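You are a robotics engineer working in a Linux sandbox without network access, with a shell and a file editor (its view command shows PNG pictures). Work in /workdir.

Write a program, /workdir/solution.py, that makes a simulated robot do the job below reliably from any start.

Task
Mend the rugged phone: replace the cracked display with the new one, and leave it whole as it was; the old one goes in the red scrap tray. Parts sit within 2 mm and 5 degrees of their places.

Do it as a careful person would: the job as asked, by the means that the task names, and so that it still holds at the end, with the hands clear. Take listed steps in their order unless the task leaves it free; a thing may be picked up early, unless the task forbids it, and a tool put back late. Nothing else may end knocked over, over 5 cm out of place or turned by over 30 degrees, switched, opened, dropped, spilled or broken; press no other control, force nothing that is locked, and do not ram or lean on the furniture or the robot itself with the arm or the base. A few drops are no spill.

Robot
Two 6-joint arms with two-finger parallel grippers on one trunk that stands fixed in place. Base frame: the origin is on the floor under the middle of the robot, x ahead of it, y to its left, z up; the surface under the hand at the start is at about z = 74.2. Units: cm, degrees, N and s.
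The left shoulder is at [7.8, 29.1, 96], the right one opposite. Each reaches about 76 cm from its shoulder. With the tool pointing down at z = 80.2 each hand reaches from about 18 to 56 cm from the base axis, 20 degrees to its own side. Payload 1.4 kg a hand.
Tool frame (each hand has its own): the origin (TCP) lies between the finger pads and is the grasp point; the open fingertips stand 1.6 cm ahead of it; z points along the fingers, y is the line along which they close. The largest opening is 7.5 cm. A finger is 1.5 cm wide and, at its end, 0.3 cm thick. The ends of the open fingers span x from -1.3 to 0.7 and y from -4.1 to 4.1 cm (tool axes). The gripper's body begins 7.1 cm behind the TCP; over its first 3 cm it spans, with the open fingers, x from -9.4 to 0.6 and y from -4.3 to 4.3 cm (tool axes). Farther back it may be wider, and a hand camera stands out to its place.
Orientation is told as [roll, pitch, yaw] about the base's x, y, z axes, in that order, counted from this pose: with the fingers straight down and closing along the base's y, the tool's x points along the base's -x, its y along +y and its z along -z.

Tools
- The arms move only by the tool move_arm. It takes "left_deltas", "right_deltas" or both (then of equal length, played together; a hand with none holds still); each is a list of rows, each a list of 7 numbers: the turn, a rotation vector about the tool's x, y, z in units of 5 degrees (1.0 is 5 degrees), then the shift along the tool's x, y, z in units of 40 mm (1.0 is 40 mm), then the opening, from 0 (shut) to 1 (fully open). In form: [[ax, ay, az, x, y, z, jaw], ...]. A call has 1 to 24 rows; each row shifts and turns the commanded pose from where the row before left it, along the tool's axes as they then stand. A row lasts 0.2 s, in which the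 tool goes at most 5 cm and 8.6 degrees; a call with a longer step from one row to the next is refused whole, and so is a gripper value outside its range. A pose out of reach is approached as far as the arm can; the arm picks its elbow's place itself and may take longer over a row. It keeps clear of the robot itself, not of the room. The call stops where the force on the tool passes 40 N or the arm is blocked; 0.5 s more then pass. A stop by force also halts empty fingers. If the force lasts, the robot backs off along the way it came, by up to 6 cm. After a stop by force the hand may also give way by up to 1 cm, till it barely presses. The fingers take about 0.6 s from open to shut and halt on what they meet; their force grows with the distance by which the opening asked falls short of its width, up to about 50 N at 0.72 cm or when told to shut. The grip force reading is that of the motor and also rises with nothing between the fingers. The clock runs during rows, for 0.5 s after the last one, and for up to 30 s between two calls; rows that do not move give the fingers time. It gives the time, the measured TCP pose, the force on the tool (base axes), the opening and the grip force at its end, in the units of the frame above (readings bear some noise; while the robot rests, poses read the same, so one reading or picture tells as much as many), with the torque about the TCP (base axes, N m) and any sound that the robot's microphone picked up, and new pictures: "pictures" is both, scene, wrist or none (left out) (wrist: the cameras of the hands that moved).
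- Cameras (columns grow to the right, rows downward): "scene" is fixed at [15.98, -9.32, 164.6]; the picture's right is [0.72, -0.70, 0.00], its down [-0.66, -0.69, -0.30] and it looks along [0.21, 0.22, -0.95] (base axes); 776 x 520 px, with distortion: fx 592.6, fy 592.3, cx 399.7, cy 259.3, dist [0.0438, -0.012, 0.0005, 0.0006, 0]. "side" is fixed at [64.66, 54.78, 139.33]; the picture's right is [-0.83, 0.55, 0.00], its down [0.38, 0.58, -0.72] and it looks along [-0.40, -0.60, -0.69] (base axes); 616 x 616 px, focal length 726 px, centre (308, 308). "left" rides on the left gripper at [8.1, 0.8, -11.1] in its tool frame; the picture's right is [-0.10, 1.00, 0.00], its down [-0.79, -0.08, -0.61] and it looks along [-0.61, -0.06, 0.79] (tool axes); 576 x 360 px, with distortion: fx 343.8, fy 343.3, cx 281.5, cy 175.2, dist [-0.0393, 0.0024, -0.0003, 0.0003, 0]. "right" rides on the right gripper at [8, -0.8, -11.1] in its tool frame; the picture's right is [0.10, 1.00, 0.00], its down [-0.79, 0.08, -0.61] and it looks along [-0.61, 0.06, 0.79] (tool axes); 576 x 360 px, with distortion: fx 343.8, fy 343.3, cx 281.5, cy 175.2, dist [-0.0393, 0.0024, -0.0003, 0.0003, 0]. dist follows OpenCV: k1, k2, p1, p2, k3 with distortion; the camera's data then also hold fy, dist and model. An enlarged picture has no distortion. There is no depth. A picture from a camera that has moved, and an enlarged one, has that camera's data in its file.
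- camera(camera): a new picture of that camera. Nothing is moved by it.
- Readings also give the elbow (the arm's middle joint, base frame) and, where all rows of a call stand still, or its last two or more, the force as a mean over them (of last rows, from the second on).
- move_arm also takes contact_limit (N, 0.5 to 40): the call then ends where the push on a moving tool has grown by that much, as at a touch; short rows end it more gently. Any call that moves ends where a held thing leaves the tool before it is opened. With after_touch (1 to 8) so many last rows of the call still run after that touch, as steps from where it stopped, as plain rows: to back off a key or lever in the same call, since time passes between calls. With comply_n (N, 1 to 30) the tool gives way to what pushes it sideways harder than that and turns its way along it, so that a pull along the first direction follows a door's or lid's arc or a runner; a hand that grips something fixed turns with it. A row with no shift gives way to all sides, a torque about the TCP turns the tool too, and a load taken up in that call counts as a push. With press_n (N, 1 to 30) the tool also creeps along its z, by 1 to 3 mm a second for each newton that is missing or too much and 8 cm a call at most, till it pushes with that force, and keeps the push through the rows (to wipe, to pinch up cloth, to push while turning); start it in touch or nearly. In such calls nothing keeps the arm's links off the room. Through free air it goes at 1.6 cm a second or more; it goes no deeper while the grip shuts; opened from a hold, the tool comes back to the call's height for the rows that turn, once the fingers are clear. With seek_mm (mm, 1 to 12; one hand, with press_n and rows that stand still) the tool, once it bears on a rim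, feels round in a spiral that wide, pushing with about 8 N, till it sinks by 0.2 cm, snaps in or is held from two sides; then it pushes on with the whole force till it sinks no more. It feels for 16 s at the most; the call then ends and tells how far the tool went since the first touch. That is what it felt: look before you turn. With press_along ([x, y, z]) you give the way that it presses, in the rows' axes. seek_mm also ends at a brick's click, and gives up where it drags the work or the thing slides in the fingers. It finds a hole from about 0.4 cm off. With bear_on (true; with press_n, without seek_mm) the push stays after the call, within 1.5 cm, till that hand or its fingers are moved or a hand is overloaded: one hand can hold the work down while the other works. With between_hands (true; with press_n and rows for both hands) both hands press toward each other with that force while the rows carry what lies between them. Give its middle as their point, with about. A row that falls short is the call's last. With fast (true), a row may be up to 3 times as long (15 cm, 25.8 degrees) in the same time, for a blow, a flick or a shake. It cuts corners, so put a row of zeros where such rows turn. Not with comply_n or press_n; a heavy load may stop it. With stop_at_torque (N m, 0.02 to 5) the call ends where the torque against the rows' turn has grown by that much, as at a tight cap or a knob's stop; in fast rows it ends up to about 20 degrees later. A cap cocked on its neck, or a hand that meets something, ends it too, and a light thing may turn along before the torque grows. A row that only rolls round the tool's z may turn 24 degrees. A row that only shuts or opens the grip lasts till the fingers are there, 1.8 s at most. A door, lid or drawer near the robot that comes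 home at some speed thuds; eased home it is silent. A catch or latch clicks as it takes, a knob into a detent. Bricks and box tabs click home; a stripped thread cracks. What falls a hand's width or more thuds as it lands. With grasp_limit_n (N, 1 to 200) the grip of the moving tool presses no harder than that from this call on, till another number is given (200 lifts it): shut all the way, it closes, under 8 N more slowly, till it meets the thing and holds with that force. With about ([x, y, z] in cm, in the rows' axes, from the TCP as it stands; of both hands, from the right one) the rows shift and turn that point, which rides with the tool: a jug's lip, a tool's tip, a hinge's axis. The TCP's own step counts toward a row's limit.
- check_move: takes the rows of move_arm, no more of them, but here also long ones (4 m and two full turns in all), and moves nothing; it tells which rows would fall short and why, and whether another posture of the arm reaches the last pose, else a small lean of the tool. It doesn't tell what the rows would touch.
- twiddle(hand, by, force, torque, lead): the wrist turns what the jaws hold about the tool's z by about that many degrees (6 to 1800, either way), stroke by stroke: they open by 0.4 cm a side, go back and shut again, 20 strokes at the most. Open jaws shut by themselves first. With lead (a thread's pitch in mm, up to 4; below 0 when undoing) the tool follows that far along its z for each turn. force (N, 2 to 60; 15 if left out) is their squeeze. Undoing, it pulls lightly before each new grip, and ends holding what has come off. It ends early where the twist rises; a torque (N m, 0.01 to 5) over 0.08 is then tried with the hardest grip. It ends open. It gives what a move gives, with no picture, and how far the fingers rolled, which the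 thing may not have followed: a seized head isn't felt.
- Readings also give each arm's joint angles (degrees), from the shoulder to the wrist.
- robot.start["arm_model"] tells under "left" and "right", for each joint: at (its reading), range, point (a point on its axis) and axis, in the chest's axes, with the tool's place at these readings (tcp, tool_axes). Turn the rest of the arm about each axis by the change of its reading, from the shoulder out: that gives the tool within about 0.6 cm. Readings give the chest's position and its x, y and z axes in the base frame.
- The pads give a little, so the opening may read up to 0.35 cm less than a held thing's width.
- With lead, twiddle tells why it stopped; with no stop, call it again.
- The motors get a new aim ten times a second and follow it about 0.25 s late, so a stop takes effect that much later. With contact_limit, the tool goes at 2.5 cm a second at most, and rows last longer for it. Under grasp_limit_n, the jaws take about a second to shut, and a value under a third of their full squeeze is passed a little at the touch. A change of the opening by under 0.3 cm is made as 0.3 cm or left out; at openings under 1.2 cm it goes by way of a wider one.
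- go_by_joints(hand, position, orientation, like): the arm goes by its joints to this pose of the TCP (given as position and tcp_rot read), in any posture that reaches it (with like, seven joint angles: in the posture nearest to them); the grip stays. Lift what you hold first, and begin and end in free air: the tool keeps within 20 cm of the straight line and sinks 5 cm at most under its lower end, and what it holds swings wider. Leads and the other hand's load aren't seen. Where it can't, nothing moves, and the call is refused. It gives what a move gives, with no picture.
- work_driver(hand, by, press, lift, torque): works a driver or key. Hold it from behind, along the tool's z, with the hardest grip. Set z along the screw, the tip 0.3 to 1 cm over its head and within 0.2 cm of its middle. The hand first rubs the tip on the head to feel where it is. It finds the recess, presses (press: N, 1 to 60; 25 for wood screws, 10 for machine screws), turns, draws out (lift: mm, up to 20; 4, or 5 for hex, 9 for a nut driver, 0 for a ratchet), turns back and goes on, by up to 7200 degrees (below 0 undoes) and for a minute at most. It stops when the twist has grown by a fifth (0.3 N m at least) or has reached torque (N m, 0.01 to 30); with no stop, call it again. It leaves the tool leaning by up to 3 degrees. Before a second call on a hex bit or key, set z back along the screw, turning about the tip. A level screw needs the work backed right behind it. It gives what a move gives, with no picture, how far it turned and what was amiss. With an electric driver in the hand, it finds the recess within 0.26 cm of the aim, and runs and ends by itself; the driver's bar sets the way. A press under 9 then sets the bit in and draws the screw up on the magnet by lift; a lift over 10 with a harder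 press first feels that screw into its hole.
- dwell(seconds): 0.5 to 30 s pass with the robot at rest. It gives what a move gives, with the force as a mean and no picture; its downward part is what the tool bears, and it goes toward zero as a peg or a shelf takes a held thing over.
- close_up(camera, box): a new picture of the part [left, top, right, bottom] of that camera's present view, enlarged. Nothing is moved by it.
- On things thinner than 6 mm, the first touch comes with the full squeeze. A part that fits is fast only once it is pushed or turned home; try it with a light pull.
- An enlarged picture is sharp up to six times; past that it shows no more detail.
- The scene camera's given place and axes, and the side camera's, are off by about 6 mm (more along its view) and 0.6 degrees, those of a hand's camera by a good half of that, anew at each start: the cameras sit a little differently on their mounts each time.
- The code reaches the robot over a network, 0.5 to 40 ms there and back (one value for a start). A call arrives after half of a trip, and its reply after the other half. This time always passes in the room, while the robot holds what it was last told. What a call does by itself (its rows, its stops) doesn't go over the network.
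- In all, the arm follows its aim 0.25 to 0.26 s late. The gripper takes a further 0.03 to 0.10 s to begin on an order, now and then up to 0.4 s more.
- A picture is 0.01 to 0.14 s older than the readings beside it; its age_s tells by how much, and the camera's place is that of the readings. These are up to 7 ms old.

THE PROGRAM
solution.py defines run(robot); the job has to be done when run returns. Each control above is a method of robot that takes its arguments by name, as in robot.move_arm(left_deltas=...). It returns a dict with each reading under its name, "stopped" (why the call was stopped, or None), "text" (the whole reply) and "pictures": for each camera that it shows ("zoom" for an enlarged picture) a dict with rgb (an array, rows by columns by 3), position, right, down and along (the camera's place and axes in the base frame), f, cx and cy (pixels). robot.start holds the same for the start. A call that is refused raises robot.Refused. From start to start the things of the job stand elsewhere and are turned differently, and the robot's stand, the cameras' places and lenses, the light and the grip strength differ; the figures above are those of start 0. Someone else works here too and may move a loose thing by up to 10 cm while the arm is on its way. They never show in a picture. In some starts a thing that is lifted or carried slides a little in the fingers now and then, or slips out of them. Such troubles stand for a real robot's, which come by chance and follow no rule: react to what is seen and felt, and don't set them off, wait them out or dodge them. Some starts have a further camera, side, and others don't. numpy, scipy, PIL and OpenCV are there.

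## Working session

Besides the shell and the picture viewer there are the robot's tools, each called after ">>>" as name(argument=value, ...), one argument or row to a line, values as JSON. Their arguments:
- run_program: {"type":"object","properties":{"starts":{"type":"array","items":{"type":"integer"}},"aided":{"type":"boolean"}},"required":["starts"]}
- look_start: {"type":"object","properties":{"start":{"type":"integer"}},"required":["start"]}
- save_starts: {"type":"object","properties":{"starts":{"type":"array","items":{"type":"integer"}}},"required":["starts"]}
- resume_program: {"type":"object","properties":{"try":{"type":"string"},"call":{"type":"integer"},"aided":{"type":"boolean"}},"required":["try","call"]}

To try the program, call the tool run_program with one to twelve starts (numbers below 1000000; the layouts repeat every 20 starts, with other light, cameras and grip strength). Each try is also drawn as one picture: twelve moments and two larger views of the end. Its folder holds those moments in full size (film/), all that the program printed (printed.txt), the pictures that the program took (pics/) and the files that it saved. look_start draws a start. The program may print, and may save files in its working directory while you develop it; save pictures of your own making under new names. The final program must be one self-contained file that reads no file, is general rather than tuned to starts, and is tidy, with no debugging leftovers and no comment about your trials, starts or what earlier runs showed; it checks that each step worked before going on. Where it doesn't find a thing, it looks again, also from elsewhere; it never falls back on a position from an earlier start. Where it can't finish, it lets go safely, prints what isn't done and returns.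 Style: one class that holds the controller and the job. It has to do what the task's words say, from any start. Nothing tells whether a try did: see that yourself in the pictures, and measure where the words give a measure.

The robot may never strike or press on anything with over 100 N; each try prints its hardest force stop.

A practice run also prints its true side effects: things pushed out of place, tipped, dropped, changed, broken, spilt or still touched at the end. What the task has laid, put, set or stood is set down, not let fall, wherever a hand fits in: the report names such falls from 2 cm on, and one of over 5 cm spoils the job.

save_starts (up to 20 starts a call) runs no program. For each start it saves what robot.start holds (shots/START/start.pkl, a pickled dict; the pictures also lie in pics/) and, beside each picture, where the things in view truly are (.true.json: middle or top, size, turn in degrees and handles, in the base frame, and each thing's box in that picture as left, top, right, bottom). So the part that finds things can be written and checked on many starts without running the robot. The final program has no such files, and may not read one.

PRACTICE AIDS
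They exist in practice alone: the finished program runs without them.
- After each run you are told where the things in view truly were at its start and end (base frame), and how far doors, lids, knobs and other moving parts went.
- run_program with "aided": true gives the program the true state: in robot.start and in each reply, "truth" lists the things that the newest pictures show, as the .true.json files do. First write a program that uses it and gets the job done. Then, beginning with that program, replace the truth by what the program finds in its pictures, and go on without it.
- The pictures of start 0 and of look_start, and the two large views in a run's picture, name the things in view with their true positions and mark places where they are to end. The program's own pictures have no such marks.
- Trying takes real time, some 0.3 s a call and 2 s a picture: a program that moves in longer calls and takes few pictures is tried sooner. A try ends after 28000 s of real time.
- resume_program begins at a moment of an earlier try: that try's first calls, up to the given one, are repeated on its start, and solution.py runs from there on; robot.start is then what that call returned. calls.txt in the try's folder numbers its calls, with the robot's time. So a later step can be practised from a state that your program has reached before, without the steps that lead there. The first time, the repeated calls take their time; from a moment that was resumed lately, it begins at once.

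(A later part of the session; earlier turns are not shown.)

```bash
cd /workdir && sed -n 1,440p dev/p2.py
```

```text
# ---------------------------------------------------------------- the parts and how they are handled

CLOSE_VIEW, LONG_VIEW = [130, 0, 430, 190], [85, 0, 475, 244]       # boxes in a hand camera's picture

# size: half length, half width and height. The fingers open to opening and take the part with their tips that
# high above its foot, at along from its middle. It meets the phone at entry above its seat, and counts as
# seated while its x, y, z and heading are within play.
BUMPER = dict(size=(.86, 3.3, 1.35), opening=7.5, tips=.45, along=0, view=CLOSE_VIEW, entry=1.1, play=(.25, .2, .3, 3))
BRACKET = dict(size=(.52, 2.2, .4), opening=5.7, tips=.1, view=CLOSE_VIEW, entry=.4, play=(.13, .13, .14, 2.5),
               shape=bracket_shape(), seated=bracket_shape(True))
DISPLAY = dict(size=(5.65, 2.5, .5), opening=6.3, tips=.27, along=-3, view=LONG_VIEW, entry=.15, play=(.08, .07, .12, .8),
               shape=display_shape(), seated=display_shape(True))
BEZEL = dict(size=(7.2, 3., .7), opening=7.3, tips=.12, along=-4, view=LONG_VIEW, entry=.5, play=(.2, .14, .35, 1.2))

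# In the order in which they come off.
PARTS = {
    'grey bumper': dict(BUMPER, shape=bumper_shape('grey', -1), seat=pose([-6.65, 0, 2.25])),
    'orange bumper': dict(BUMPER, shape=bumper_shape('orange', 1), seat=pose([6.65, 0, 2.25])),
    'bezel': dict(BEZEL, shape=bezel_shape(), seat=pose([0, 0, 2.41])),
    'near bracket': dict(BRACKET, seat=pose([-6, 0, 2.53]), along=-.1),
    'far bracket': dict(BRACKET, seat=pose([6, 0, 2.53]), along=0),
    'cracked display': dict(DISPLAY, seat=pose([0, 0, 2.43])),
    'new display': dict(DISPLAY, seat=pose([0, 0, 2.43]))}
SNAP_FITS = ('bezel', 'grey bumper', 'orange bumper')
THINGS = dict(PARTS, fixture=dict(shape=fixture_shape(), size=(9.2, 4.55, 1.8)),
              body=dict(shape=body_shape(), size=(7.2, 2.85, 2.9)),
              tray=dict(shape=tray_shape(), size=(8, 5.5, 2.4)),
              rest=dict(shape=rest_shape(), size=(3.4, 2, 1.1)),
              reserve=dict(shape=[], size=(7.6, 5, .01)))      # mat that is kept free for the bezel

HOME = dict(left=pose([27, 42, 94], DOWN), right=pose([27, -36, 94], DOWN))
NO_BIAS = (np.zeros(3), np.eye(3))
FINE, ROUGH = np.array([.05, .05, .2, .7, .7, .4]), np.array([.12, .12, .2, 1, 1, 1])       # tolerances of a pose


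def grasp_pose(name, lean, along=None):
    """The tool's pose in a part's frame, leaning forward by lean, with the fingers at its two sides."""
    axes = turn(y=-lean) @ DOWN
    tip = np.array([.05 + .01 * lean, 0, 1.6])
    height = PARTS[name]['tips'] + (.62 - tip[0]) * np.sin(np.radians(lean))
    return pose([PARTS[name]['along'] if along is None else along, 0, height] - axes @ tip, axes)


def holding_ways():
    """Ways, in the phone's frame, by which the shut right hand may come in from aside and touch the glass."""
    for x, bearing, tilt, spin in itertools.product((-2.7, 0, 2.7), range(15, 106, 10), (27, 35, 45, 56, 66),
                                                    (-110, -95, -80, -65, -45, 45, 65, 80)):
        axes = turn(z=bearing) @ turn(y=-tilt) @ turn(z=spin) @ DOWN
        touch = pose([x, .6, 2.95], axes) @ rise(-1.6)
        if apply(touch, [8, -.8, -11.1])[2] > 7:
            yield tilt, [rise(2.2) @ touch @ rise(-9), rise(2.2) @ touch, touch]


def pieces_of(name):
    return [solid['corners'] for solid in THINGS[name]['shape']]


class Mender:
    """The controller of both arms, what is known of the bench, and the job. Whatever goes wrong
    raises a RuntimeError, after which the hands are brought to safety and the step is tried again."""

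    def __init__(self, robot):
        self.robot = robot
        self.reply = robot.start
        self.part = None                                                    # the one that is being worked on
        self.arm = {hand: arm_model(robot.start, hand) for hand in HOME}
        self.aim = {hand: self.reading(hand) for hand in HOME}
        self.jaw = {hand: 1. for hand in HOME}
        self.friction = {hand: np.array(FRICTION) for hand in HOME}
        self.play = {hand: np.zeros(6) for hand in HOME}
        self.bias = {hand: NO_BIAS for hand in HOME}                        # true against read pose
        self.in_camera = {}                                                 # each tool, seen from its camera
        self.things = {}                                                    # name: what it is on, pose, shape
        self.free = np.zeros(GRID.shape[:2], bool)                          # where bare mat was seen
        self.spot = {}                                                      # where each part last lay on the bench
        self.snapped = set(SNAP_FITS)
        self.way_out = []                                                   # of the hand that holds the phone down
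        self.attempt = 0

    # ------------------------------------------------------------ readings and what is where

    def reading(self, hand):
        return pose(self.reply[hand + '_position'], turn(*self.reply[hand + '_tcp_rot']) @ DOWN)

    def opening(self, hand):
        return self.reply[hand + '_gripper_width']

    def joints(self, hand):
        """The joint readings, refined by the finer reading of the tool's place."""
        q = np.array(self.reply[hand + '_joint angles'])[JOINTS]
        weight = np.array([6., 6, 6, 1, 1, 1])
        rows = np.r_[jacobian(self.arm[hand], q) * weight[:, None], np.eye(6)]
        error = np.r_[gap(self.reading(hand), forward(self.arm[hand], q)) * weight, np.zeros(6)]
        return q + np.linalg.lstsq(rows, error, rcond=None)[0]

    def reckoned(self, hand):
        """The tool's pose by the readings, less the play in the gears."""
        return stepped(self.reading(hand), -jacobian(self.arm[hand], self.joints(hand)) @ self.play[hand])

    def tool(self, hand):
        """Where the tool truly is."""
        shift, twist_axes = self.bias[hand]
        return pose(shift) @ self.reckoned(hand) @ pose(axes=twist_axes)

    def as_read(self, hand, T):
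        """What the readings will say when the tool truly is at T."""
        shift, twist_axes = self.bias[hand]
        return pose(-shift) @ T @ pose(axes=twist_axes.T)

    def where(self, name):
        if name in self.things:
            return self.where(self.things[name]['on']) @ self.things[name]['pose']
        return np.eye(4) if name == 'bench' else self.tool(name)

    def put(self, name, on, T):
        """Note that a thing now is at T, on the bench, on another thing or in a hand."""
        shape = THINGS[name].get('seated' if on == 'body' else 'shape', THINGS[name]['shape'])
        self.things[name] = dict(on=on, pose=inv(self.where(on)) @ T, shape=shape)

    def on(self, base):
        return [name for name, thing in self.things.items() if thing['on'] == base]

    def seat(self, name):
        return self.where('body') @ PARTS[name]['seat']

    def off_seat(self, name):
        return gap(inv(self.seat(name)) @ self.where(name), np.eye(4))

    def ground(self, points, margin=1.2):
        """The height of whatever lies under each point, or within the margin of it."""
        top = np.full(points.shape[:-1], BENCH)
        for name in set(self.things) - set(self.on('left') + self.on('right')):
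            T, size = self.where(name), np.array(THINGS[name]['size'])
            inside = (np.abs(apply(inv(T), points)[..., :2]) < size[:2] + margin).all(-1)
            top[inside] = np.maximum(top[inside], T[2, 3] + size[2])
        return top

    # ------------------------------------------------------------ moving

    def rows(self, hand, way):
        rows = []
        for before, T in zip([self.aim[hand]] + way, way):
            v, axes = gap(T, before), before[:3, :3]
            rows.append([*map(float, axes.T @ v[3:] / 5), *map(float, axes.T @ v[:3] / 4), self.jaw[hand]])
        return rows

    def command(self, hand, goals, **options):
        """Send the arm's aim along these poses."""
        way = [T for before, goal in zip([self.aim[hand]] + goals, goals) for T in between(before, goal, 4.8, 8.3)]
        for first in range(0, len(way), 24):
            before, stretch = self.joints(hand), way[first:first + 24]
            self.reply = self.robot.move_arm(**{hand + '_deltas': self.rows(hand, stretch)}, **options)
            self.aim[hand] = stretch[-1]
            self.play[hand] = np.clip(self.play[hand] + self.joints(hand) - before, -BACKLASH, BACKLASH)
            sound = self.reply['text'].partition('heard:')[2]
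            if 'pop' in sound:
                self.snapped.discard(self.part)
            elif 'snap' in sound and self.part in SNAP_FITS:
                self.snapped.add(self.part)
            if self.reply['stopped'] or 'out of reach' in self.reply['text']:
                trouble = self.reply['stopped'] or f'a pose was out of reach of the {hand} arm'
                for each in HOME:
                    self.set_aim(each, self.reading(each))
                raise RuntimeError(trouble)

    def set_aim(self, hand, T):
        """Set the aim outright: rows only add to it, so that it drifts, and a stop leaves it unknown."""
        self.aim[hand] = T
        angles = Rotation.from_matrix(T[:3, :3] @ DOWN).as_euler('xyz', degrees=True)
        try:
            self.reply = self.robot.go_by_joints(hand=hand, position=T[:3, 3].tolist(), orientation=angles.tolist(),
                                                 like=self.reply[hand + '_joint angles'])
        except self.robot.Refused:
            pass

    def leading(self, hand, q, direction):
        """The aim that makes the joints come to q in these directions, or rest there."""
        up, down = self.friction[hand]
        return forward(self.arm[hand], q + np.where(direction > 0, up, np.where(direction < 0, -down, (up - down) / 2)))

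    def glide(self, hand, *goals, step=2.):
        """Move in straight lines through these true poses."""
        arm, q = self.arm[hand], self.joints(hand)
        T, way = forward(arm, q), []
        for goal in goals:
            for T in between(T, self.as_read(hand, goal), step, min(3 * step, 7.5)):
                before, q = q, inverse(arm, T, q)
                if q is None or q[2] < 20:
                    raise RuntimeError(f'the {hand} arm cannot reach that far')
                way.append(self.leading(hand, q, (q - before) * (np.abs(q - before) > .03)))
        self.command(hand, way + way[-1:])

    def lift(self, hand, height, step=.6):
        self.glide(hand, rise(height) @ self.tool(hand), step=step)

    def travel(self, hand, goal):
        """Go to a true pose by a low way on which the fingers and their load clear everything."""
        points, step, room = np.concatenate(hand_pieces(hand, self.opening(hand))[:4]), 3., 1.8
        for name in self.on(hand):
            length, width, _ = THINGS[name]['size']
            outline = corners(np.linspace(-length, length, 8), np.linspace(-width, width, 4), [0])
            points, step, room = np.r_[points, apply(self.things[name]['pose'], outline)], 1.5, 1.
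        start = self.tool(hand)
        way = [start] + between(start, goal, step, 2 * step)
        swept = np.array([apply(T, points) for T in way])
        heights = np.array([T[2, 3] for T in way])
        needed = heights + (self.ground(swept, step / 2 + .6) + room - swept[..., 2]).max(1)
        way = [rise(max(0, up)) @ T for up, T in zip(maximum_filter1d(needed, 3) - heights, way)]
        if way[0][2, 3] > start[2, 3] + .3:
            self.glide(hand, way[0], step=1.)
        self.glide(hand, *way[1:], step=1.2 * step)
        if way[-1][2, 3] > goal[2, 3] + .3:
            self.glide(hand, goal, step=1.)
        self.set_aim(hand, self.aim[hand])

    def go_home(self, hand):
        if np.linalg.norm(gap(HOME[hand], self.tool(hand))[:3]) > 3:
            self.travel(hand, HOME[hand])

    def slant(self, hand):
        """How the tool moves when the shoulder alone lifts it by 1 cm."""
        column = jacobian(self.arm[hand], self.joints(hand))[:, 1]
        return column / column[2]

    def gauge(self, hand, tolerance):
        """The matrix that weighs a pose's error by these six tolerances. What is off sideways
        counts as it would be once the shoulder had put the height right."""
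        matrix = np.eye(6)
        matrix[:, 2] = -self.slant(hand)
        matrix[2, 2] = 1
        return matrix / np.array(tolerance)[:, None]

    def within(self, hand, goal, tolerance):
        return np.abs(self.gauge(hand, tolerance) @ gap(goal, self.tool(hand))).max() < 1

    def nudge(self, hand, goal, tolerance):
        """One small move toward a true pose, by those joints that do more good than their jitter does harm."""
        q, gauge = self.joints(hand), self.gauge(hand, tolerance)
        J = jacobian(self.arm[hand], q)
        effect, error = gauge @ J, gauge @ gap(goal, self.tool(hand))
        jitter = np.c_[np.linalg.solve(J, .04 * np.eye(6)), .09 * np.eye(6)]
        options = []
        for moved in list(itertools.product((False, True), repeat=6))[1:]:
            change, moved = np.zeros(6), np.array(moved)
            change[moved] = np.linalg.lstsq(effect[:, moved], error, rcond=None)[0]
            cost = ((error - effect @ change) ** 2).sum() + ((effect[:, moved] @ jitter[moved]) ** 2).sum()
            options.append((cost, change))
        change = min(options, key=lambda option: option[0])[1]
        change = .85 * change + (BACKLASH * np.sign(change) - self.play[hand]) * (change != 0)
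        self.command(hand, [self.leading(hand, q + change, change)] * 2)
        made = (self.joints(hand) - q) * np.sign(change)
        short = np.where(made < .4 * np.abs(change), .3, np.clip(np.abs(change) - made, -.4, .3))
        known = self.friction[hand]
        known[(change < 0).astype(int), range(6)] += .2 * short * (change != 0)
        known[:] = np.clip(known, np.multiply(FRICTION, .6), np.multiply(FRICTION, 1.6))

    def settle(self, hand, goal, tolerance, tries=12):
        """Nudge the tool until it is within these six tolerances of a true pose."""
        for _ in range(tries):
            if self.within(hand, goal, tolerance):
                return
            self.nudge(hand, goal, tolerance)

    def lower(self, hand, height):
        """Sink to this height by the shoulder alone, so that the jitter of the other joints plays no part."""
        q = self.joints(hand)
        change = np.zeros(6)
        change[1] = (height - self.tool(hand)[2, 3]) / jacobian(self.arm[hand], q)[2, 1]
        count = int(abs(change[1]) / .3) + 1
        self.command(hand, [self.leading(hand, q + change * (i + 1) / count, change) for i in range(count)])

    def relax(self, hand):
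        self.command(hand, [self.leading(hand, self.joints(hand), np.zeros(6))])

    def grip(self, hand, opening, force=25):
        if opening == 0 or abs(opening / 7.5 - self.jaw[hand]) > .01:
            self.jaw[hand] = opening / 7.5
            self.command(hand, [self.aim[hand]] * 3, grasp_limit_n=force)

    # ------------------------------------------------------------ planning

    def bend(self, hand, T):
        """The elbow's bend with the tool at T; 0 if that is out of reach or too near the trunk."""
        camera = apply(T, [8.1, 0, -11.1])
        q = posture(self.arm[hand], self.as_read(hand, T))
        return 0 if q is None or T[0, 3] < 20 or camera[0] < 20.5 and camera[2] < 86.5 else q[2]

    def can_go(self, hand, *goals):
        rows = self.rows(hand, [self.as_read(hand, T) for T in goals])
        return 'would fall short' not in self.robot.check_move(**{hand + '_deltas': rows})['text']

    def best_grasp(self, hand, name, *places):
        """The grasp of least lean that leaves the elbow well bent with the part at all these places, and its merit."""
        grasps = [grasp_pose(name, lean) for lean in range(0, 31, 5)]
        bends = np.array([min(self.bend(hand, T @ grasp) for T in places) for grasp in grasps])
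        merits = np.maximum(np.minimum(bends, 58) - 1.5 * np.arange(7), 0)
        return grasps[merits.argmax()], merits.max()

    def rooms(self, name, near, margin=1.):
        """Poses on the mat with bare mat around them for a part and the fingers, the nearest first."""
        half = np.array([max(PARTS[name]['size'][0], 1.6), PARTS[name]['opening'] / 2 + .4]) + margin
        points = np.dstack([GRID, np.full(GRID.shape[:2], BENCH)])
        bare = self.free & (self.ground(points, .6) == BENCH)
        fits = cv2.erode(bare.astype(np.uint8), np.ones((2 * half / CELL).astype(int) | 1))[::3, ::3] > 0
        places = points[::3, ::3][fits]
        places = places[places[:, 0] + half[0] < self.where('fixture')[0, 3] + 10]
        order = np.argsort(np.linalg.norm(places[:, :2] - near, axis=1))
        return [flat(*place, heading(self.where('fixture'))) for place in places[order]]

    def find_room(self, hand, name, near, usable):
        """The nearest room that is usable; looks over more of the mat while there is none."""
        for _ in itertools.chain([None], self.vantages(hand, near)):
            for T in self.rooms(name, near):
                if usable(T):
                    return T
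        raise RuntimeError('there is no room on the mat')

    def plan_pull(self, name):
        """A grasp on a snap fit and a way in for the holding hand that leave the hands the most room."""
        body, part = self.where('body'), self.where(name)
        grasps = [grasp_pose(name, lean, along) for lean in range(0, 31, 5) for along in ((6, -6) if name == 'bezel' else (0,))]
        if name == 'bezel' and 'reserve' in self.things:
            grasps = [grasp for grasp in grasps if self.bend('left', self.where('reserve') @ grasp) > 42] or grasps
        grasps = [(grasp, min(self.bend('left', part @ grasp), 55),
                   extents(part @ grasp, hand_pieces('left', 2 * PARTS[name]['size'][1]))) for grasp in grasps]
        pulled = extents(part, [np.r_[piece, piece + [0, 0, .7]] for piece in pieces_of(name)])
        others = [extents(self.where(other), [corners(span(size[0]), span(size[1]), (0, size[2]))])
                  for other, size in ((other, THINGS[other]['size']) for other in self.things)]
        others.append(extents(body, [corners(span(40), span(60), (-1, 0)), corners((12, 40), span(60), (0, 2))]))
        pieces, plans = hand_pieces('right', 0), []
        for tilt, way in holding_ways():
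            way = [body @ T for T in way]
            holder = [extents(T, pieces) for T in way]
            room = min(clearance(holder[2][6:], np.concatenate(others)) - .3, clearance(holder[2], pulled) + .8)
            if room < .7 or any(posture(self.arm['right'], self.as_read('right', T)) is None for T in way):
                continue
            for grasp, bend, worker in grasps:
                if bend:
                    apart = min(clearance(extent, worker) - spare for extent, spare in zip(holder, (1.2, 0, 0)))
                    lever = abs(apply(way[2], [0, 0, 1.6])[0] - (part @ grasp)[0, 3])
                    plans.append((min(apart, 2.8) + .5 * min(room, 2) - .06 * lever - .01 * tilt + .03 * bend, grasp, way))
        for _, grasp, way in sorted(plans, key=lambda plan: -plan[0])[:40]:
            if self.can_go('right', *way):
                return grasp, way
        raise RuntimeError(f'there is no way to hold the phone down beside the {name}')

    # ------------------------------------------------------------ looking

    def picture(self, camera, box=None):
        if box:
            view = make_view(self.robot.close_up(camera=camera, box=box)['pictures']['zoom'])
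        else:
            view = make_view(self.robot.camera(camera=camera)['pictures'][camera])
        if camera in HOME:
            self.in_camera.setdefault(camera, inv(view['pose']) @ self.reading(camera))
        return dict(view, camera=camera)

    def scene(self, view):
        """All known things as a scene whose root is a picture's camera."""
        scene, camera = {name: dict(thing) for name, thing in self.things.items()}, view['camera']
        for hand in HOME:
            scene[hand] = dict(on='bench', pose=self.tool(hand), shape=hand_shape(hand, self.opening(hand), .6))
        if camera not in HOME:
            return dict(scene, bench=dict(on='camera', pose=inv(view['pose'])))
        scene[camera] = dict(on='camera', pose=self.in_camera[camera], shape=hand_shape(camera, self.opening(camera), .15))
        return dict(scene, slack=dict(on=camera, pose=np.eye(4)), bench=dict(on='slack', pose=inv(self.tool(camera))))

    def match(self, view, names, spreads, search=0, least=.55):
        """Track these things in a picture; if enough of their edges match, keep the result and say so."""
        scene, hand = self.scene(view), view['camera']
        counts, shares = np.array(list(track(view, scene, names, spreads, search).values())).T
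        if counts.sum() < 20 or counts @ shares < least * counts.sum():
            return False
        if 'slack' in spreads:
            truly, read = inv(scene['slack']['pose'] @ scene['bench']['pose']), self.reckoned(hand)
            self.bias[hand] = (truly[:3, 3] - read[:3, 3], read[:3, :3].T @ truly[:3, :3])
        for name in set(spreads) & set(self.things):
            self.things[name]['pose'] = scene[name]['pose']
        return True

    def match_phone(self, view, search=0, loose=None):
        """Correct a hand's bias by the phone; the left hand also follows the body's play in the fixture."""
        spreads = dict(slack=[1, 1, 1, 3, 3, 3] if search else [.2, .2, .2, .7, .7, .7])
        if view['camera'] == 'left':
            spreads['body'] = [.02, .02, 1e-3, 1e-2, 1e-2, .15]
        if loose:
            spreads[loose] = [.1, .1, .05, .5, .5, 1]
        found = self.match(view, ['fixture', 'body'] + self.on('body'), spreads, search)
        play = np.array([.1, .1, 0, 0, 0, .8])
        self.things['body']['pose'] = twist(np.clip(gap(self.things['body']['pose'], np.eye(4)), -play, play))
        return found

    def see_phone(self, hand, box, search=0, loose=None):
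        view = self.picture(hand, box)
        if not (self.match_phone(view, search, loose) or self.match_phone(view, search + 1.8, loose)):
            raise RuntimeError(f'the phone does not look as expected to the {hand} hand')
        return view

    def see(self, hand, name, search=0):
        """Correct a thing's pose by a close picture; says whether it is there."""
        box = THINGS[name].get('view', LONG_VIEW)
        if self.things[name]['on'] == 'body':
            view = self.see_phone(hand, box, search, None if name in self.snapped else name)
            return (self.match(view, [name], {name: np.full(6, 1e-3)}, least=.4)
                    or self.match(view, [name], {name: [.5, .5, .3, 4, 4, 8]}, 1.2, .7))
        tilt = .3 if THINGS[name]['size'][0] < 1 else 1.
        spread = [1, 1, .5, tilt, tilt, 5] if search else [.2, .2, .15, tilt / 2, tilt / 2, 1.5]
        return self.match(self.picture(hand, box), [name], {name: spread}, search)

    def map_mat(self, view):
        """Note where a picture shows bare mat. The arms may hide it from the scene camera."""
        tone, clear = overhead(view, self.scene(view), BENCH)
        mat = cv2.medianBlur((resemblance(tone, MAT) > .4).astype(np.uint8), 7) > 0
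        self.free = np.where(clear & (mat | (view['camera'] in HOME)), mat, self.free)

    def vantages(self, hand, near):
        """Wide pictures of the bench from one place after another, beginning with those best for this point."""
        side = 1 if hand == 'left' else -1
        places = [pose([x, side * y, 90], DOWN) for x in (25, 35) for y in (-5, 9, 23, 37)]
        places.sort(key=lambda T: np.linalg.norm(T[:2, 3] + [5, 0] - near))
        for T in [None] + [T for T in places if self.bend(hand, T)]:
            if T is None:
                for each in HOME:
                    self.go_home(each)
            else:
                self.travel(hand, T)
            view = self.picture('scene' if T is None else hand)
            self.map_mat(view)
            yield view

    def seek(self, hand, name, heights=(0,)):
        """Search the bench for a thing whose foot may be at any of these heights, with what it carries."""
        near = self.where(name)[:2, 3]
        names = [name] + self.on(name) + [part for base in self.on(name) for part in self.on(base)]
        length, width, height = THINGS[name]['size']
        template = from_above({**{each: self.things[each] for each in names}, name: dict(self.things[name], pose=np.eye(4))},
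                              np.hypot(length, width) + 1.5)
        for view in self.vantages(hand, near):
```

```bash
cd /workdir && sed -n 440,850p dev/p2.py
```

```text
        for view in self.vantages(hand, near):
            rest = {key: node for key, node in self.scene(view).items() if key not in names}
            for x, y, yaw, _ in best_places(template, *overhead(view, rest, BENCH + heights[0] + .8 * height)):
                self.put(name, 'bench', flat(x, y, BENCH + heights[0], yaw))
                if self.confirm(view, names):
                    return
            self.put(name, 'bench', flat(*near, BENCH + heights[0], 0))
        raise RuntimeError(f'the {name} is nowhere to be seen')

    def confirm(self, view, names):
        """Check a thing's supposed place in an enlarged picture, and refine it."""
        name, guess = names[0], self.where(names[0])
        length, width, height = THINGS[name]['size']
        uv = pixels(view, apply(placed(self.scene(view), name), corners(span(length + 2), span(width + 2), (0, height))))
        half = np.minimum(np.array([1.6, 1]) * (np.ptp(uv, axis=0) / [3.2, 2]).max(), view['size'] / 2)
        middle = np.clip(uv.mean(0), half, view['size'] - half)
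        view = self.picture(view['camera'], [int(v) for v in (*middle - half, *middle + half)])
        if not self.match(view, names, {name: [1, 1, 1, 2, 2, 8]}, 1.5):
            return False
        eye, T = inv(placed(self.scene(view), 'bench'))[:3, 3], self.where(name)
        self.put(name, 'bench', flat(*eye + (T[:3, 3] - eye) * (guess[2, 3] - eye[2]) / (T[2, 3] - eye[2]), heading(T)))
        return True

    def calibrate(self, hand):
        """Find the fingers in the hand's own camera, over bare mat."""
        def above(T):
            return T @ pose([-3, 0, 4.6], DOWN)

        near = self.where('fixture')[:2, 3] + [-8 + 4 * self.attempt, 12 if hand == 'left' else -11]
        self.travel(hand, above(self.find_room(hand, 'grey bumper', near, lambda T: self.bend(hand, above(T)))))
        self.grip(hand, 5.3)
        view = self.picture(hand, CLOSE_VIEW)
        scene = {hand: dict(on='camera', pose=inv(view['pose']) @ self.reading(hand))}
        priors = {hand: (scene[hand]['pose'], np.array([.5, .5, .5, .3, .3, .3]))}
        points, tangents = finger_outline(self.opening(hand))
        for reach in (40, 12, 7, 4, 3):
            S = project_edges(view, scene[hand]['pose'], points, tangents)
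            S.update(name=np.full(len(points), hand), a=np.full(len(points), FINGER), b=np.full(len(points), MAT))
            if reach > 12:
                shift = find_shifts(view, S, np.eye(3), .9)[0]
                seen, quality = pixels(view, S['at'] + shift), np.ones(len(points))
            else:
                seen, quality = find_edges(view, S, reach)
            miss = adjust(view, scene, priors, S, seen, quality, min(8, max(1, reach / 3)))
        if ((quality > .4) & (np.abs(miss) < 1.3)).mean() < .75:
            raise RuntimeError(f'the {hand} fingers do not show clearly')
        self.in_camera[hand] = scene[hand]['pose']

    # ------------------------------------------------------------ taking and laying down

    def holds(self, hand, name):
        return -.5 < self.opening(hand) - 2 * PARTS[name]['size'][1] < .15

    def grasp(self, hand, name, grasp):
        """Bring the open fingers down beside a part, steering by its picture, and shut them on it."""
        def over(height):
            return rise(height) @ self.where(name) @ grasp

        part = PARTS[name]
        self.grip(hand, part['opening'])
        self.travel(hand, over(part['size'][2] + 2))
        self.expect(hand, name, 2)
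        self.glide(hand, over(part['size'][2] + .6), step=.7)
        self.expect(hand, name, .6)
        self.settle(hand, over(part['size'][2] + .3), ROUGH, 4)
        self.glide(hand, over(.03), step=.3)
        for extra in (0, .08, .16):
            self.settle(hand, over(extra), [.12, .15, .06, 1, 1, 1.5], 6)
            self.expect(hand, name)
            self.settle(hand, over(extra), [.25, .3, .08, 2, 2, 3], 4)
            self.relax(hand)
            self.grip(hand, 0)
            if self.holds(hand, name):
                if self.things[name]['on'] == 'bench':
                    self.spot[name] = self.where(name)
                x, _, z, roll, pitch, _ = gap(grasp @ inv(self.tool(hand)) @ self.where(name), np.eye(4))
                self.put(name, hand, self.tool(hand) @ inv(grasp) @ twist(np.array([x, 0, z, roll, pitch, 0])))
                return
            self.grip(hand, part['opening'])
        raise RuntimeError(f'the fingers did not get hold of the {name}')

    def expect(self, hand, name, search=0):
        """Make sure that a thing is about where it was; if not, search for it and have the step begin anew."""
        if not self.see(hand, name, search):
            if self.things[name]['on'] == 'bench':
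                self.seek(hand, name, (self.where(name)[2, 3] - BENCH,))
            raise RuntimeError(f'the {name} was not where it had been')

    def take(self, hand, name, destination):
        """Pick up a loose part with a grasp that also suits its destination."""
        if self.things[name]['on'] != hand:
            grasp, merit = self.best_grasp(hand, name, self.where(name), destination)
            if not merit:
                raise RuntimeError(f'the {name} is out of reach')
            self.grasp(hand, name, grasp)
            self.lift(hand, 1.3, .4)

    def lay(self, hand, name, T):
        """Set the held part down at T, let go and see that it lies there."""
        goal = T @ inv(self.things[name]['pose'])
        self.travel(hand, rise(1.2) @ goal)
        self.glide(hand, rise(-.7) @ goal, step=.3)
        self.relax(hand)
        self.put(name, 'bench', flat(*self.where(name)[:2, 3], T[2, 3], heading(self.where(name))))
        self.grip(hand, PARTS[name]['opening'])
        self.lift(hand, PARTS[name]['size'][2] + 2)
        self.expect(hand, name, 1.3)

    def park(self, hand, name, near, suits):
        """Lay the held part on the nearest free mat that suits."""
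        def usable(T):
            return suits(T) and self.bend(hand, T @ held) > 42 and self.can_go(hand, rise(5) @ T @ held, T @ held)

        held = inv(self.things[name]['pose'])
        for _ in range(4):
            T = self.find_room(hand, name, near, usable)
            self.travel(hand, rise(3) @ T @ held)
            self.map_mat(self.picture(hand))
            if any(np.allclose(T, room) for room in self.rooms(name, near, .4)):
                return self.lay(hand, name, T)
        raise RuntimeError(f'there is no room for the {name}')

    # ------------------------------------------------------------ snap fits

    def hold_down(self, way):
        """Press the phone into its fixture with the tips of the shut right hand."""
        back, over, touch = way
        self.grip('right', 0)
        self.way_out = [back]
        self.glide('right', back, step=3)
        self.set_aim('right', self.aim['right'])
        self.see_phone('right', LONG_VIEW, 3)
        self.way_out = [over, back]
        self.glide('right', over, step=1.5)
        self.see_phone('right', LONG_VIEW, 1.2)
        self.settle('right', over, [.25, .25, .4, 2, 2, 2], 4)
        self.glide('right', rise(-1.) @ touch, step=.5)
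        q, pointing = self.joints('right'), touch[:2, 2] / np.linalg.norm(touch[:2, 2])
        aims = [pushing(self.arm['right'], q, np.r_[.2 * pointing, -1] * force) for force in range(2, 17, 2)]
        if self.part in self.snapped:
            self.command('right', [T for T in aims if np.linalg.norm(gap(T, self.reading('right'))[:3]) < 8.5])

    def stop_holding(self):
        if self.way_out:
            self.relax('right')
            self.glide('right', *self.way_out, step=1.2)
            self.way_out = []
            self.glide('right', HOME['right'], step=3)
            self.bias['right'] = NO_BIAS

    def pull_off(self, name):
        """Pull a snap fit off the phone, which the other hand holds down."""
        self.go_home('right')
        grasp, way = self.plan_pull(name)
        self.grasp('left', name, grasp)
        self.hold_down(way)
        start = self.tool('left')
        for height in (.7, 1.2, 1.8, 2.5, 3.5):
            if name in self.snapped and self.tool('left')[2, 3] < start[2, 3] + .6:
                self.glide('left', rise(height) @ start, step=.25)
        self.snapped.discard(name)
        self.stop_holding()
        self.lift('left', 1.5, .4)
        self.see_phone('left', LONG_VIEW, 1)

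    def press(self, name, most):
        """Push down harder and harder until the part snaps in."""
        q = self.joints('left')
        for force in range(8, most + 1, 4):
            if name not in self.snapped:
                self.command('left', [pushing(self.arm['left'], q, [0, 0, -force])] * 2)
        self.command('left', [self.leading('left', q, np.zeros(6))])

    def press_home(self, name):
        """Press on a snap fit that lies on its seat, with a fingertip on either side of its middle."""
        def over(height):
            return rise(height) @ self.seat(name) @ touch

        part = PARTS[name]
        grasp, _ = self.best_grasp('left', name, self.seat(name) @ pose([-part['along'], 0, 0]))
        touch = pose([-part['along'], 0, part['size'][2] - part['tips']]) @ grasp
        self.grip('left', 5.)
        self.travel('left', over(1.8))
        self.see_phone('left', LONG_VIEW, 1.2)
        self.glide('left', over(.7), step=.5)
        self.settle('left', stepped(over(.1), self.slant('left') * .5), [.2, .07, .2, 1, 1, 1])
        self.lower('left', over(-.1)[2, 3])
        self.press(name, 32)
        self.lift('left', 2)

    # ------------------------------------------------------------ fitting

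    def measure_hold(self, name):
        """See how the part sits in the left hand, over the bare place that it came from."""
        above = rise(1.3) @ self.spot[name] @ inv(self.things[name]['pose'])
        if np.linalg.norm(gap(above, self.tool('left'))[:3]) > 2:
            self.travel('left', above)
        view = self.picture('left', PARTS[name]['view'])
        if not (self.match(view, [name], {name: [.1, .05, .05, 1, .5, .5]}, .4, .6)
                or self.match(view, [name], {name: [.5, .1, .5, 2, 8, 1]}, 1.2)):
            raise RuntimeError(f'the {name} does not show clearly in the hand')

    def align(self, name, shift):
        """Bring the held part to where lowering it by the shoulder will take it into its seat, shifted
        so. Gives the tool's height for the seated part."""
        def over(height):
            entering = rise(entry - .1) @ self.seat(name) @ pose([*shift, 0]) @ inv(self.things[name]['pose'])
            return stepped(entering, self.slant('left') * (height - entry + .1))

        entry, box = PARTS[name]['entry'], PARTS[name]['view']
        self.glide('left', over(entry + .4), step=.5)
        for _ in range(5):
            self.settle('left', over(entry + .3), FINE)
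            self.see_phone('left', box)
            if self.within('left', over(entry + .3), 1.4 * FINE):
                break
        return over(0)[2, 3]

    def fit(self, name):
        """Bring the held part into its seat; where it rides on something, try a little aside."""
        part = PARTS[name]
        self.travel('left', rise(part['entry'] + 1.2) @ self.seat(name) @ inv(self.things[name]['pose']))
        self.see_phone('left', part['view'], 1.5)
        brackets = [self.off_seat(other)[0] for other in self.on('body') if name == 'bezel' and 'bracket' in other]
        for shift in ((0, 0), (0, 0), (-.07, 0), (.07, 0), (0, .06), (0, -.06), (-.14, 0), (.14, 0)):
            if (self.hook_on if 'bumper' in name else self.set_in)(name, np.add(shift, (sum(brackets) / 2, 0))):
                return
        raise RuntimeError(f'the {name} does not go into its seat')

    def set_in(self, name, shift):
        """Lower a part until it rests, and see whether that is in its seat."""
        self.lower('left', self.align(name, shift) - .3)
        self.see_phone('left', PARTS[name]['view'])
        return self.sits(name)

    def hook_on(self, name, shift):
        """Lower a bumper just beyond the phone's end, draw it against that end and press it on."""
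        end = np.sign(PARTS[name]['seat'][0, 3])
        self.grip('left', 0, 50)
        self.lower('left', self.align(name, shift + [.15 * end, 0]) + .6)
        for height in (.35, -.1):
            self.glide('left', self.seat(name) @ pose([-.2 * end, 0, height]) @ inv(self.things[name]['pose']), step=.2)
        self.press(name, 28)
        return name in self.snapped

    def sits(self, name):
        return (np.abs(self.off_seat(name)[[0, 1, 2, 5]]) < np.array(PARTS[name]['play']) * (1 + self.attempt / 5)).all()

    def check_seat(self, name):
        if not (self.see('left', name, .8) and self.sits(name)):
            raise RuntimeError(f'the {name} does not sit in its seat')

    # ------------------------------------------------------------ the job's steps

    def find_phone(self):
        self.put('fixture', 'bench', flat(42, 8, BENCH, 0))
        self.put('body', 'fixture', self.where('fixture'))
        for name in list(PARTS)[:-1]:
            self.put(name, 'body', self.seat(name))
        self.seek('left', 'fixture')

    def find_others(self):
        phone = self.where('fixture')
        self.put('tray', 'bench', phone @ pose([0, -20, 0]))
        self.seek('right', 'tray')
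        self.put('new display', 'bench', phone @ pose([0, 15, 0]))
        self.seek('left', 'new display', (1.1,))
        self.put('rest', 'bench', rise(-1.1) @ self.where('new display'))

    def get_ready(self, hand):
        self.calibrate(hand)
        if hand == 'left':
            self.travel(hand, self.where('body') @ pose([-3, 0, 10], DOWN))
            self.see_phone(hand, LONG_VIEW, 4)
        else:
            self.go_home(hand)

    def parking(self, name):
        """Where a part that is to go back on had best wait, and a test of whether it can be fetched from a place."""
        least = min(48, self.best_grasp('left', name, self.seat(name))[1] - 2)
        near = apply(self.where('fixture'), [PARTS[name]['seat'][0, 3] / 2, 11, 0])[:2]
        return near, lambda T: self.best_grasp('left', name, T, self.seat(name))[1] > least

    def keep_room(self):
        grasp, _ = self.plan_pull('bezel')
        near, suits = self.parking('bezel')
        room = self.find_room('left', 'bezel', near, lambda T: suits(T) and self.bend('left', T @ grasp) > 45)
        self.put('reserve', 'bench', room)

    def remove(self, name):
        """Take a part off the phone and lay it on the mat."""
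        self.part = name
        if self.things[name]['on'] == 'body' and name in self.snapped:
            self.pull_off(name)
        elif self.things[name]['on'] == 'bench' and self.where(name)[2, 3] < BENCH + .6:
            return self.check_lies(name)
        self.take('left', name, self.where(name))
        if name == 'bezel':
            self.things.pop('reserve', None)
        self.park('left', name, *self.parking(name))

    def check_lies(self, name):
        self.travel('left', rise(3) @ self.where(name) @ grasp_pose(name, 0))
        self.expect('left', name, 2)

    def scrap(self, name):
        """Lay the old display in the tray; if no hand reaches both, pass it on by way of the mat."""
        def in_tray():
            return self.where('tray') @ rise(.4)

        def merit(hand, *places):
            return self.best_grasp(hand, name, *places)[1]

        self.part = name
        for _ in range(3):
            hand, other = sorted(HOME, reverse=True, key=lambda hand: (
                name in self.on(hand), merit(hand, self.where(name), in_tray()), merit(hand, self.where(name))))
            self.go_home(other)
            self.take(hand, name, in_tray() if merit(hand, self.where(name), in_tray()) else self.where(name))
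            held = inv(self.things[name]['pose'])
            if self.bend(hand, rise(4) @ in_tray() @ held):
                self.travel(hand, rise(4) @ in_tray() @ held)
                self.expect(hand, 'tray', 2.5)
                self.lay(hand, name, in_tray())
                return self.go_home('right')
            self.park(hand, name, (32, 0), lambda T: merit(other, T, in_tray()))
        raise RuntimeError('the tray is out of reach')

    def mount(self, name):
        """Put a part on the phone."""
        self.part = name
        if name not in self.snapped:
            self.take('left', name, self.seat(name))
            self.measure_hold(name)
            self.fit(name)
            self.relax('left')
            self.put(name, 'body', self.where(name))
            self.grip('left', PARTS[name]['opening'])
            self.lift('left', 2)
        if name in SNAP_FITS and name not in self.snapped:
            self.check_seat(name)
            self.press_home(name)
        if name in self.snapped:
            self.put(name, 'body', self.seat(name))
        elif name in SNAP_FITS:
            raise RuntimeError(f'the {name} did not snap in')
        self.check_seat(name)

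    def recover(self):
        """After a trouble: note what was lost from the fingers, and get the hands into free air."""
        self.stop_holding()
        for hand in HOME:
            self.relax(hand)
            for name in self.on(hand):
                if name in self.snapped:
                    self.put(name, 'body', self.seat(name))
                    self.grip(hand, PARTS[name]['opening'])
                elif not self.holds(hand, name):
                    T = self.where(name)
                    self.put(name, 'bench', flat(*T[:2, 3], self.ground(T[None, :3, 3], 0)[0], heading(T)))
            if self.tool(hand)[2, 3] < BENCH + 7:
                self.lift(hand, 2)

    def persist(self, step, *arguments):
        """Do a step, trying again after troubles; says whether it got done."""
        for self.attempt in range(6):
            try:
                if self.attempt:
                    self.recover()
                step(*arguments)
                return True
            except (RuntimeError, self.robot.Refused) as trouble:
                print(f'Trouble: {trouble}.')
        return False

    def withdraw(self):
        """Lay down whatever is held, if need be where it came from, and clear the hands away."""
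        self.recover()
        for hand in HOME:
            for name in self.on(hand):
                if name in self.spot or self.attempt > 1:
                    self.lay(hand, name, self.spot.get(name, self.seat(name)))
                else:
                    self.park(hand, name, self.where(name)[:2, 3], lambda T: True)
            self.go_home(hand)

    def steps(self):
        steps = [('find the phone', self.find_phone), ('find the tray and the new display', self.find_others)]
        steps += [(f'set up the {hand} camera', self.get_ready, hand) for hand in ('right', 'left')]
        steps += [('find room for the bezel', self.keep_room)]
        steps += [(f'take off the {name}', self.remove, name) for name in list(PARTS)[:-2]]
        steps += [('lay the cracked display in the tray', self.scrap, 'cracked display')]
        return steps + [(f'fit the {name}', self.mount, name) for name in list(PARTS)[::-1] if name != 'cracked display']

    def mend(self):
        steps = self.steps()
        while steps and self.persist(*steps[0][1:]):
            steps.pop(0)
        self.persist(self.withdraw)
        print('Not done: ' + ', '.join(step[0] for step in steps) + '.' if steps else 'The phone is mended.')


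def run(robot):
    Mender(robot).mend()
```

```bash
cd /workdir && cat dev/harness.py dev/mk.sh dev/dv.py dev/r.py dev/ed.py; cat /tmp/t8.py; ls runs | tail -20
```

```text
# ---- development harness
import pickle, os, time as _time, traceback
np.set_printoptions(precision=2,suppress=True,linewidth=170)
class Proxy:
    def __init__(s,robot,n0=0): s._r=robot; s.n=n0; s.start=robot.start; s.Refused=robot.Refused; s.log=[]; s.pic=None
    def __getattr__(s,k):
        f=getattr(s._r,k)
        def g(**kw):
            s.n+=1; r=f(**kw)
            if k in('camera','close_up'):
                p=r['pictures']['zoom' if k=='close_up' else kw['camera']]; cv2.imwrite(f'v{s.n:04d}.png',p['rgb'][:,:,::-1]); s.pic=(s.n,kw['camera'],{a:b for a,b in p.items() if a!='rgb'})
            elif k!='check_move':
                s.log.append(dict(n=s.n,kw=kw,rep={a:b for a,b in r.items() if a not in('pictures','truth','text')}))
                if 'heard' in r['text']: note('HEARD',r['text'].split('heard:')[1].strip()[:60])
                if r['stopped']: note('STOPPED',r['stopped'])
                if 'out of reach' in r['text']: note('REACH',r['text'].split('out of reach')[1][20:170])
            elif 'would fall short' in r['text']: note('CHECK',r['text'][:200].replace('\n',' '))
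            return r
        return g
_track=track; TRACKS=[]; PROXY=[]; LOG=open('dev.txt','w')
def note(*a): print(f'[{PROXY[0].n}]',*a,file=LOG,flush=True)
def strip(scene): return {k:dict(on=v['on'],pose=v['pose'],w=None) for k,v in scene.items()}
def sh(r): return ' '.join(f"{k.split()[0][:4]}:{v[0]}/{v[1]:.2f}" for k,v in r.items() if v[0])
def track(view,scene,names,spreads,search=0):
    before=strip(scene); r=_track(view,scene,names,spreads,search); m=PROXY[1]
    TRACKS.append(dict(pic=PROXY[0].pic,before=before,after=strip(scene),names=names,spreads=spreads,search=search,r=r,w={h:m.opening(h) for h in m.arm}))
    note('   see',view['camera'][0],sh(r),*[f"{k[:5]}{gap(inv(before[k]['pose'])@scene[k]['pose'],np.eye(4))}" for k in spreads if k!='body' and spreads[k][0]>.01]); return r
def snapshot(m):
    pickle.dump({k:v for k,v in m.__dict__.items() if k not in('robot','reply','arm','steps')},open(f'state{m.robot.n:04d}.pkl','wb'))
def wrap(name,after=None):
    f=getattr(Mender,name)
    def g(m,*a,**k):
        n=m.robot.n
        try: r=f(m,*a,**k)
        except RuntimeError as e:
            if not hasattr(e,'told'): note('TROUBLE in',name,e); e.told=1
            raise
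        if after:
            s=after(m,r,*a)
            if s: note(' ',name,s)
        return r
    setattr(Mender,name,g)
def xyh(T): return np.array([*T[:3,3],heading(T)])
wrap('grasp',lambda m,r,h,n,G:f"{n} w={m.opening(h)} lean {np.degrees(np.arcsin(G[0,2])):.0f} held {gap(G@m.things[n]['pose'],np.eye(4))}")
wrap('grip',lambda m,r,h,o,*a:f'w={m.opening(h)}' if o==0 else '')
wrap('lay',lambda m,r,h,n,T:f'{n} {xyh(T)} -> {xyh(m.where(n))}')
wrap('seek',lambda m,r,h,n,*a:f'{n} {xyh(m.where(n))}')
wrap('calibrate',lambda m,r,h:f'{h} {m.in_camera[h][:3,3]}')
wrap('hold_down',lambda m,r,w:f"tip {apply(inv(m.where('body'))@m.tool('right'),[0,0,1.6])} want {apply(inv(m.where('body'))@w[2],[0,0,1.6])} F {m.reply['right_ft_force']}")
wrap('lower',lambda m,r,h,z:' '.join(f'{n} {m.off_seat(n)}' for n in m.on(h)))
wrap('sits',lambda m,r,n:f'{n} {r} {m.off_seat(n)}')
wrap('align',lambda m,r,n,s:f'{n} {s}')
wrap('press',lambda m,r,n,f:f"{n} {n in m.snapped} {m.off_seat(n)}")
wrap('measure_hold',lambda m,r,n:f"{n} {gap(m.things[n]['pose'],np.eye(4))[:3]}")
for _n in('command','glide','see_phone','expect','find_room','plan_pull','check_seat','fit','park','take','mount','remove'): wrap(_n)
_persist=Mender.persist
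def persist(m,step,*a):
    snapshot(m); note('=====',step.__name__ if step.__name__!='g' else '',*a,f't={m.reply["time_s"]:.0f}'); n=m.robot.n
    if STOP and STOP(step,a,m): raise SystemExit
    r=_persist(m,step,*a); print(n,*a,'ok' if r else 'FAILED',m.attempt or '',end='; '); return r
Mender.persist=persist; STOP=None
def begin(robot,state=None,n0=0):
    if state: n0=int(state[-8:-4])
    p=Proxy(robot,n0); m=Mender(p); PROXY[:]=[p,m]
    if state:
        m.__dict__.update(pickle.load(open('/workdir/runs/'+state,'rb')))
        for k,t in m.things.items(): t['shape']=THINGS[k].get('seated' if t['on']=='body' else 'shape',THINGS[k]['shape'])
    return m
def finish(m): pickle.dump(dict(calls=m.robot.log,tracks=TRACKS),open('log.pkl','wb'))
def run(robot,state=None,first=None):
    m=begin(robot,state)
    if first:
        steps=m.steps(); i=[k for k,s in enumerate(steps) if first in s[0]][0]; m.steps=lambda:steps[i:]
    try: m.mend()
    except SystemExit: pass
    finally: finish(m); print('calls',m.robot.n,'t',m.reply['time_s'])
#!/bin/bash
# mk.sh [RUN CALL first-step-text]
cd /workdir; cat dev/p1.py dev/p2.py dev/harness.py > solution.py
if [ -n "$1" ]; then d=$(basename runs/$(printf %03d $1)_*); printf "_run=run\ndef run(robot): _run(robot,'$d/state%04d.pkl','$3')\n" $2 >> solution.py; fi
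python3 -m py_compile solution.py; date
import sys,glob; sys.path.insert(0,'/workdir/dev')
exec(open('/workdir/dev/p1.py').read()); exec(open('/workdir/dev/p2.py').read())
import pickle
from mont import mont
np.set_printoptions(precision=2,suppress=True,linewidth=170)
def drawfit(view,scene,names,z=1):
    S=visible_edges(view,scene,names); M,q=find_edges(view,S,3)
    im=cv2.resize((255*(view['rgb'][:,:,::-1]/255)**.7).astype(np.uint8),None,fx=z,fy=z,interpolation=cv2.INTER_CUBIC)
    for i,u in enumerate(S['uv']):
        good=q[i]>.4 and abs((M[i]-u)@S['normal'][i])<1.3
        cv2.circle(im,tuple(np.round(((u+.5)*z-.5)*16).astype(int)),16,(0,255,0) if good else (255,0,255) if q[i]>.4 else (0,0,255),-1,cv2.LINE_AA,4)
    return im
def rundir(n): return glob.glob(f"/workdir/runs/{int(n):03d}_*")[0] if str(n).isdigit() else f"/workdir/runs/{int(n.split(':')[0]):03d}_start{n.split(':')[1]}"
def tracks(n): return pickle.load(open(rundir(n)+'/log.pkl','rb'))['tracks']
def loadview(n,t):
    k,cam,p=t['pic']; return make_view(dict(p,rgb=cv2.imread(f'{rundir(n)}/v{k:04d}.png')[:,:,::-1].copy()))
def dress(t,key='after'):
    sc={k:dict(on=v['on'],pose=v['pose'].copy()) for k,v in t[key].items()}
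    for k,v in sc.items():
        if k in PARTS: v['shape']=PARTS[k].get('seated' if v['on']=='body' else 'shape',PARTS[k]['shape'])
        elif k in('left','right'): v['shape']=hand_shape(k,t['w'][k],.15 if v['on']=='camera' else .6)
        elif k+'_shape' in globals(): v['shape']=globals()[k+'_shape']()
    return sc
def show(n,calls,z=1,cols=3):
    T=tracks(n); ims=[]
    for c in calls:
        ts=[t for t in T if t['pic'][0]==c]
        if not ts: ims.append(f'{rundir(n)}/v{c:04d}.png'); continue
        names=list(dict.fromkeys(sum([list(t['names']) for t in ts],[])))
        im=drawfit(loadview(n,ts[-1]),dress(ts[-1]),names,z); cv2.putText(im,str(c),(3,12),0,.45,(0,255,255),1); ims.append(im)
    mont(ims,cols,W=576*z,H=360*z)
if __name__=='__main__':
    show(sys.argv[1],[int(c) for c in sys.argv[4:]],int(sys.argv[2]),int(sys.argv[3]))
def oldview(run,name):
    l=[l for l in pickle.load(open(run+'/log.pkl','rb')) if l['tag']==name][0]
    v=make_view(dict(l['pic'],rgb=cv2.imread(f'{run}/{name}.png')[:,:,::-1].copy())); h=l['cam']
    P=pose(l['last'][h+'_position'],turn(*l['last'][h+'_tcp_rot'])@DOWN)
    return v,P,l['cal'],l['last'][h+'_gripper_width']

def redo(n,calls,z=2,cols=2,k=0):
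    T=tracks(n); ims=[]
    for c in calls:
        t=[t for t in T if t['pic'][0]==c][k]; v=loadview(n,t); sc=dress(t,'before'); r=track(v,sc,t['names'],t['spreads'],t['search'])
        print(c,{a[:6]:(int(b[0]),round(float(b[1]),2)) for a,b in r.items() if b[0]},*[(a,gap(inv(PARTS[a]['seat'])@sc[a]['pose'],np.eye(4))) for a in t['spreads'] if a in PARTS and sc[a]['on']=='body'])
        im=drawfit(v,sc,t['names'],z); cv2.putText(im,str(c),(3,12),0,.45,(0,255,255),1); ims.append(im)
    mont(ims,cols,W=576*z,H=360*z)
def mender(run,call):
    class R:
        start=pickle.load(open('/workdir/shots/0/start.pkl','rb'))
        def check_move(s,**k): return dict(text='ok')
    m=Mender(R()); m.__dict__.update(pickle.load(open(rundir(run)+f'/state{call:04d}.pkl','rb'))); return m
def freemap(m):
    pts=np.dstack([GRID,np.full(GRID.shape[:2],BENCH)]); g=m.ground(pts,0)>BENCH
    im=np.zeros(m.free.shape+(3,),np.uint8); im[m.free]=(90,160,90); im[g,2]=255
    im=cv2.resize(im[::-1,::-1],None,fx=1.5,fy=1.5,interpolation=0)
    for x in range(20,68,10): cv2.putText(im,str(x),(0,int((68-x)*7.5)),0,.4,(255,255,255),1)
    for y in range(-40,56,10): cv2.putText(im,str(y),(int((56-y)*7.5),415),0,.4,(255,255,255),1)
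    return im
import sys,pickle,glob,numpy as np
np.set_printoptions(precision=2,suppress=True,linewidth=200)
a=sys.argv[1].split(':'); d=glob.glob(f'/workdir/runs/{int(a[0]):03d}_start'+(a[1] if a[1:] else '*'))[0]
L=pickle.load(open(d+'/log.pkl','rb'))['calls']
for l in L:
    if int(sys.argv[2])<=l['n']<=int(sys.argv[3]):
        r=l['rep']; kw=l['kw']; k=[x for x in kw if x.endswith('deltas')]
        s=''
        for x in k: a=np.array(kw[x]); s+=f"{x[0]}{len(a)} sum{a[:,:6].sum(0)*[5,5,5,4,4,4]}"
        print(l['n'],r['time_s'],s or list(kw),r['stopped'] or '')
        for h in (sys.argv[4:] or ['left','right']): print('     ',h[0],r[h+'_position'],r[h+'_tcp_rot'],'F',r[h+'_ft_force'],'w',r[h+'_gripper_width'],r[h+'_gripper_force'])
class Ed:
    def __init__(s,p): s.p='/workdir/dev/'+p; s.s=open(s.p).read()
    def __call__(s,a,b):
        assert s.s.count(a)==1,(a,s.s.count(a)); s.s=s.s.replace(a,b); open(s.p,'w').write(s.s)
    def fn(s,name,new,indent='    '):
        import re
        m=re.search(rf'^{indent}def {name}\(.*?(?=^{indent}def |^{indent}# ---|^def |^# ---|^class |^[A-Z]|\Z)',s.s,re.S|re.M); assert m,name
        tail=m.group(0)[len(m.group(0).rstrip('\n')):]
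        s.s=s.s[:m.start()]+(new.strip('\n')+tail if new else '')+s.s[m.end():]; open(s.p,'w').write(s.s)
import sys; sys.path.insert(0,'/workdir/dev')
from dv import *
import time
n=sys.argv[1]; calls=[int(c) for c in sys.argv[3:]]; s=float(sys.argv[2])
T=tracks(n); ims=[]
for c in calls:
    t=[t for t in T if t['pic'][0]==c][0]; v=loadview(n,t); sc=dress(t,'before'); t0=time.time(); r=track(v,sc,t['names'],t['spreads'],s if s>=0 else t['search'])
    print(c,t['search'],round(r,2),*[f"{a} {gap(inv(t['before'][a]['pose'])@sc[a]['pose'],np.eye(4))}" for a in t['spreads'] if a!='body'],round(time.time()-t0,1))
    im=drawfit(v,sc,t['names'],1); cv2.putText(im,str(c),(3,12),0,.45,(0,255,255),1); ims.append(im)
mont(ims,3,W=576,H=360)
025_start15
026_start15
027_start15
028_start15
029_start15
030_start15
031_start15
032_start35
033_start15
034_start15
035_start15
036_start15
037_start15
038_start15
039_start15
040_start15
041_start22
041_start27
041_start31
041_start32
```

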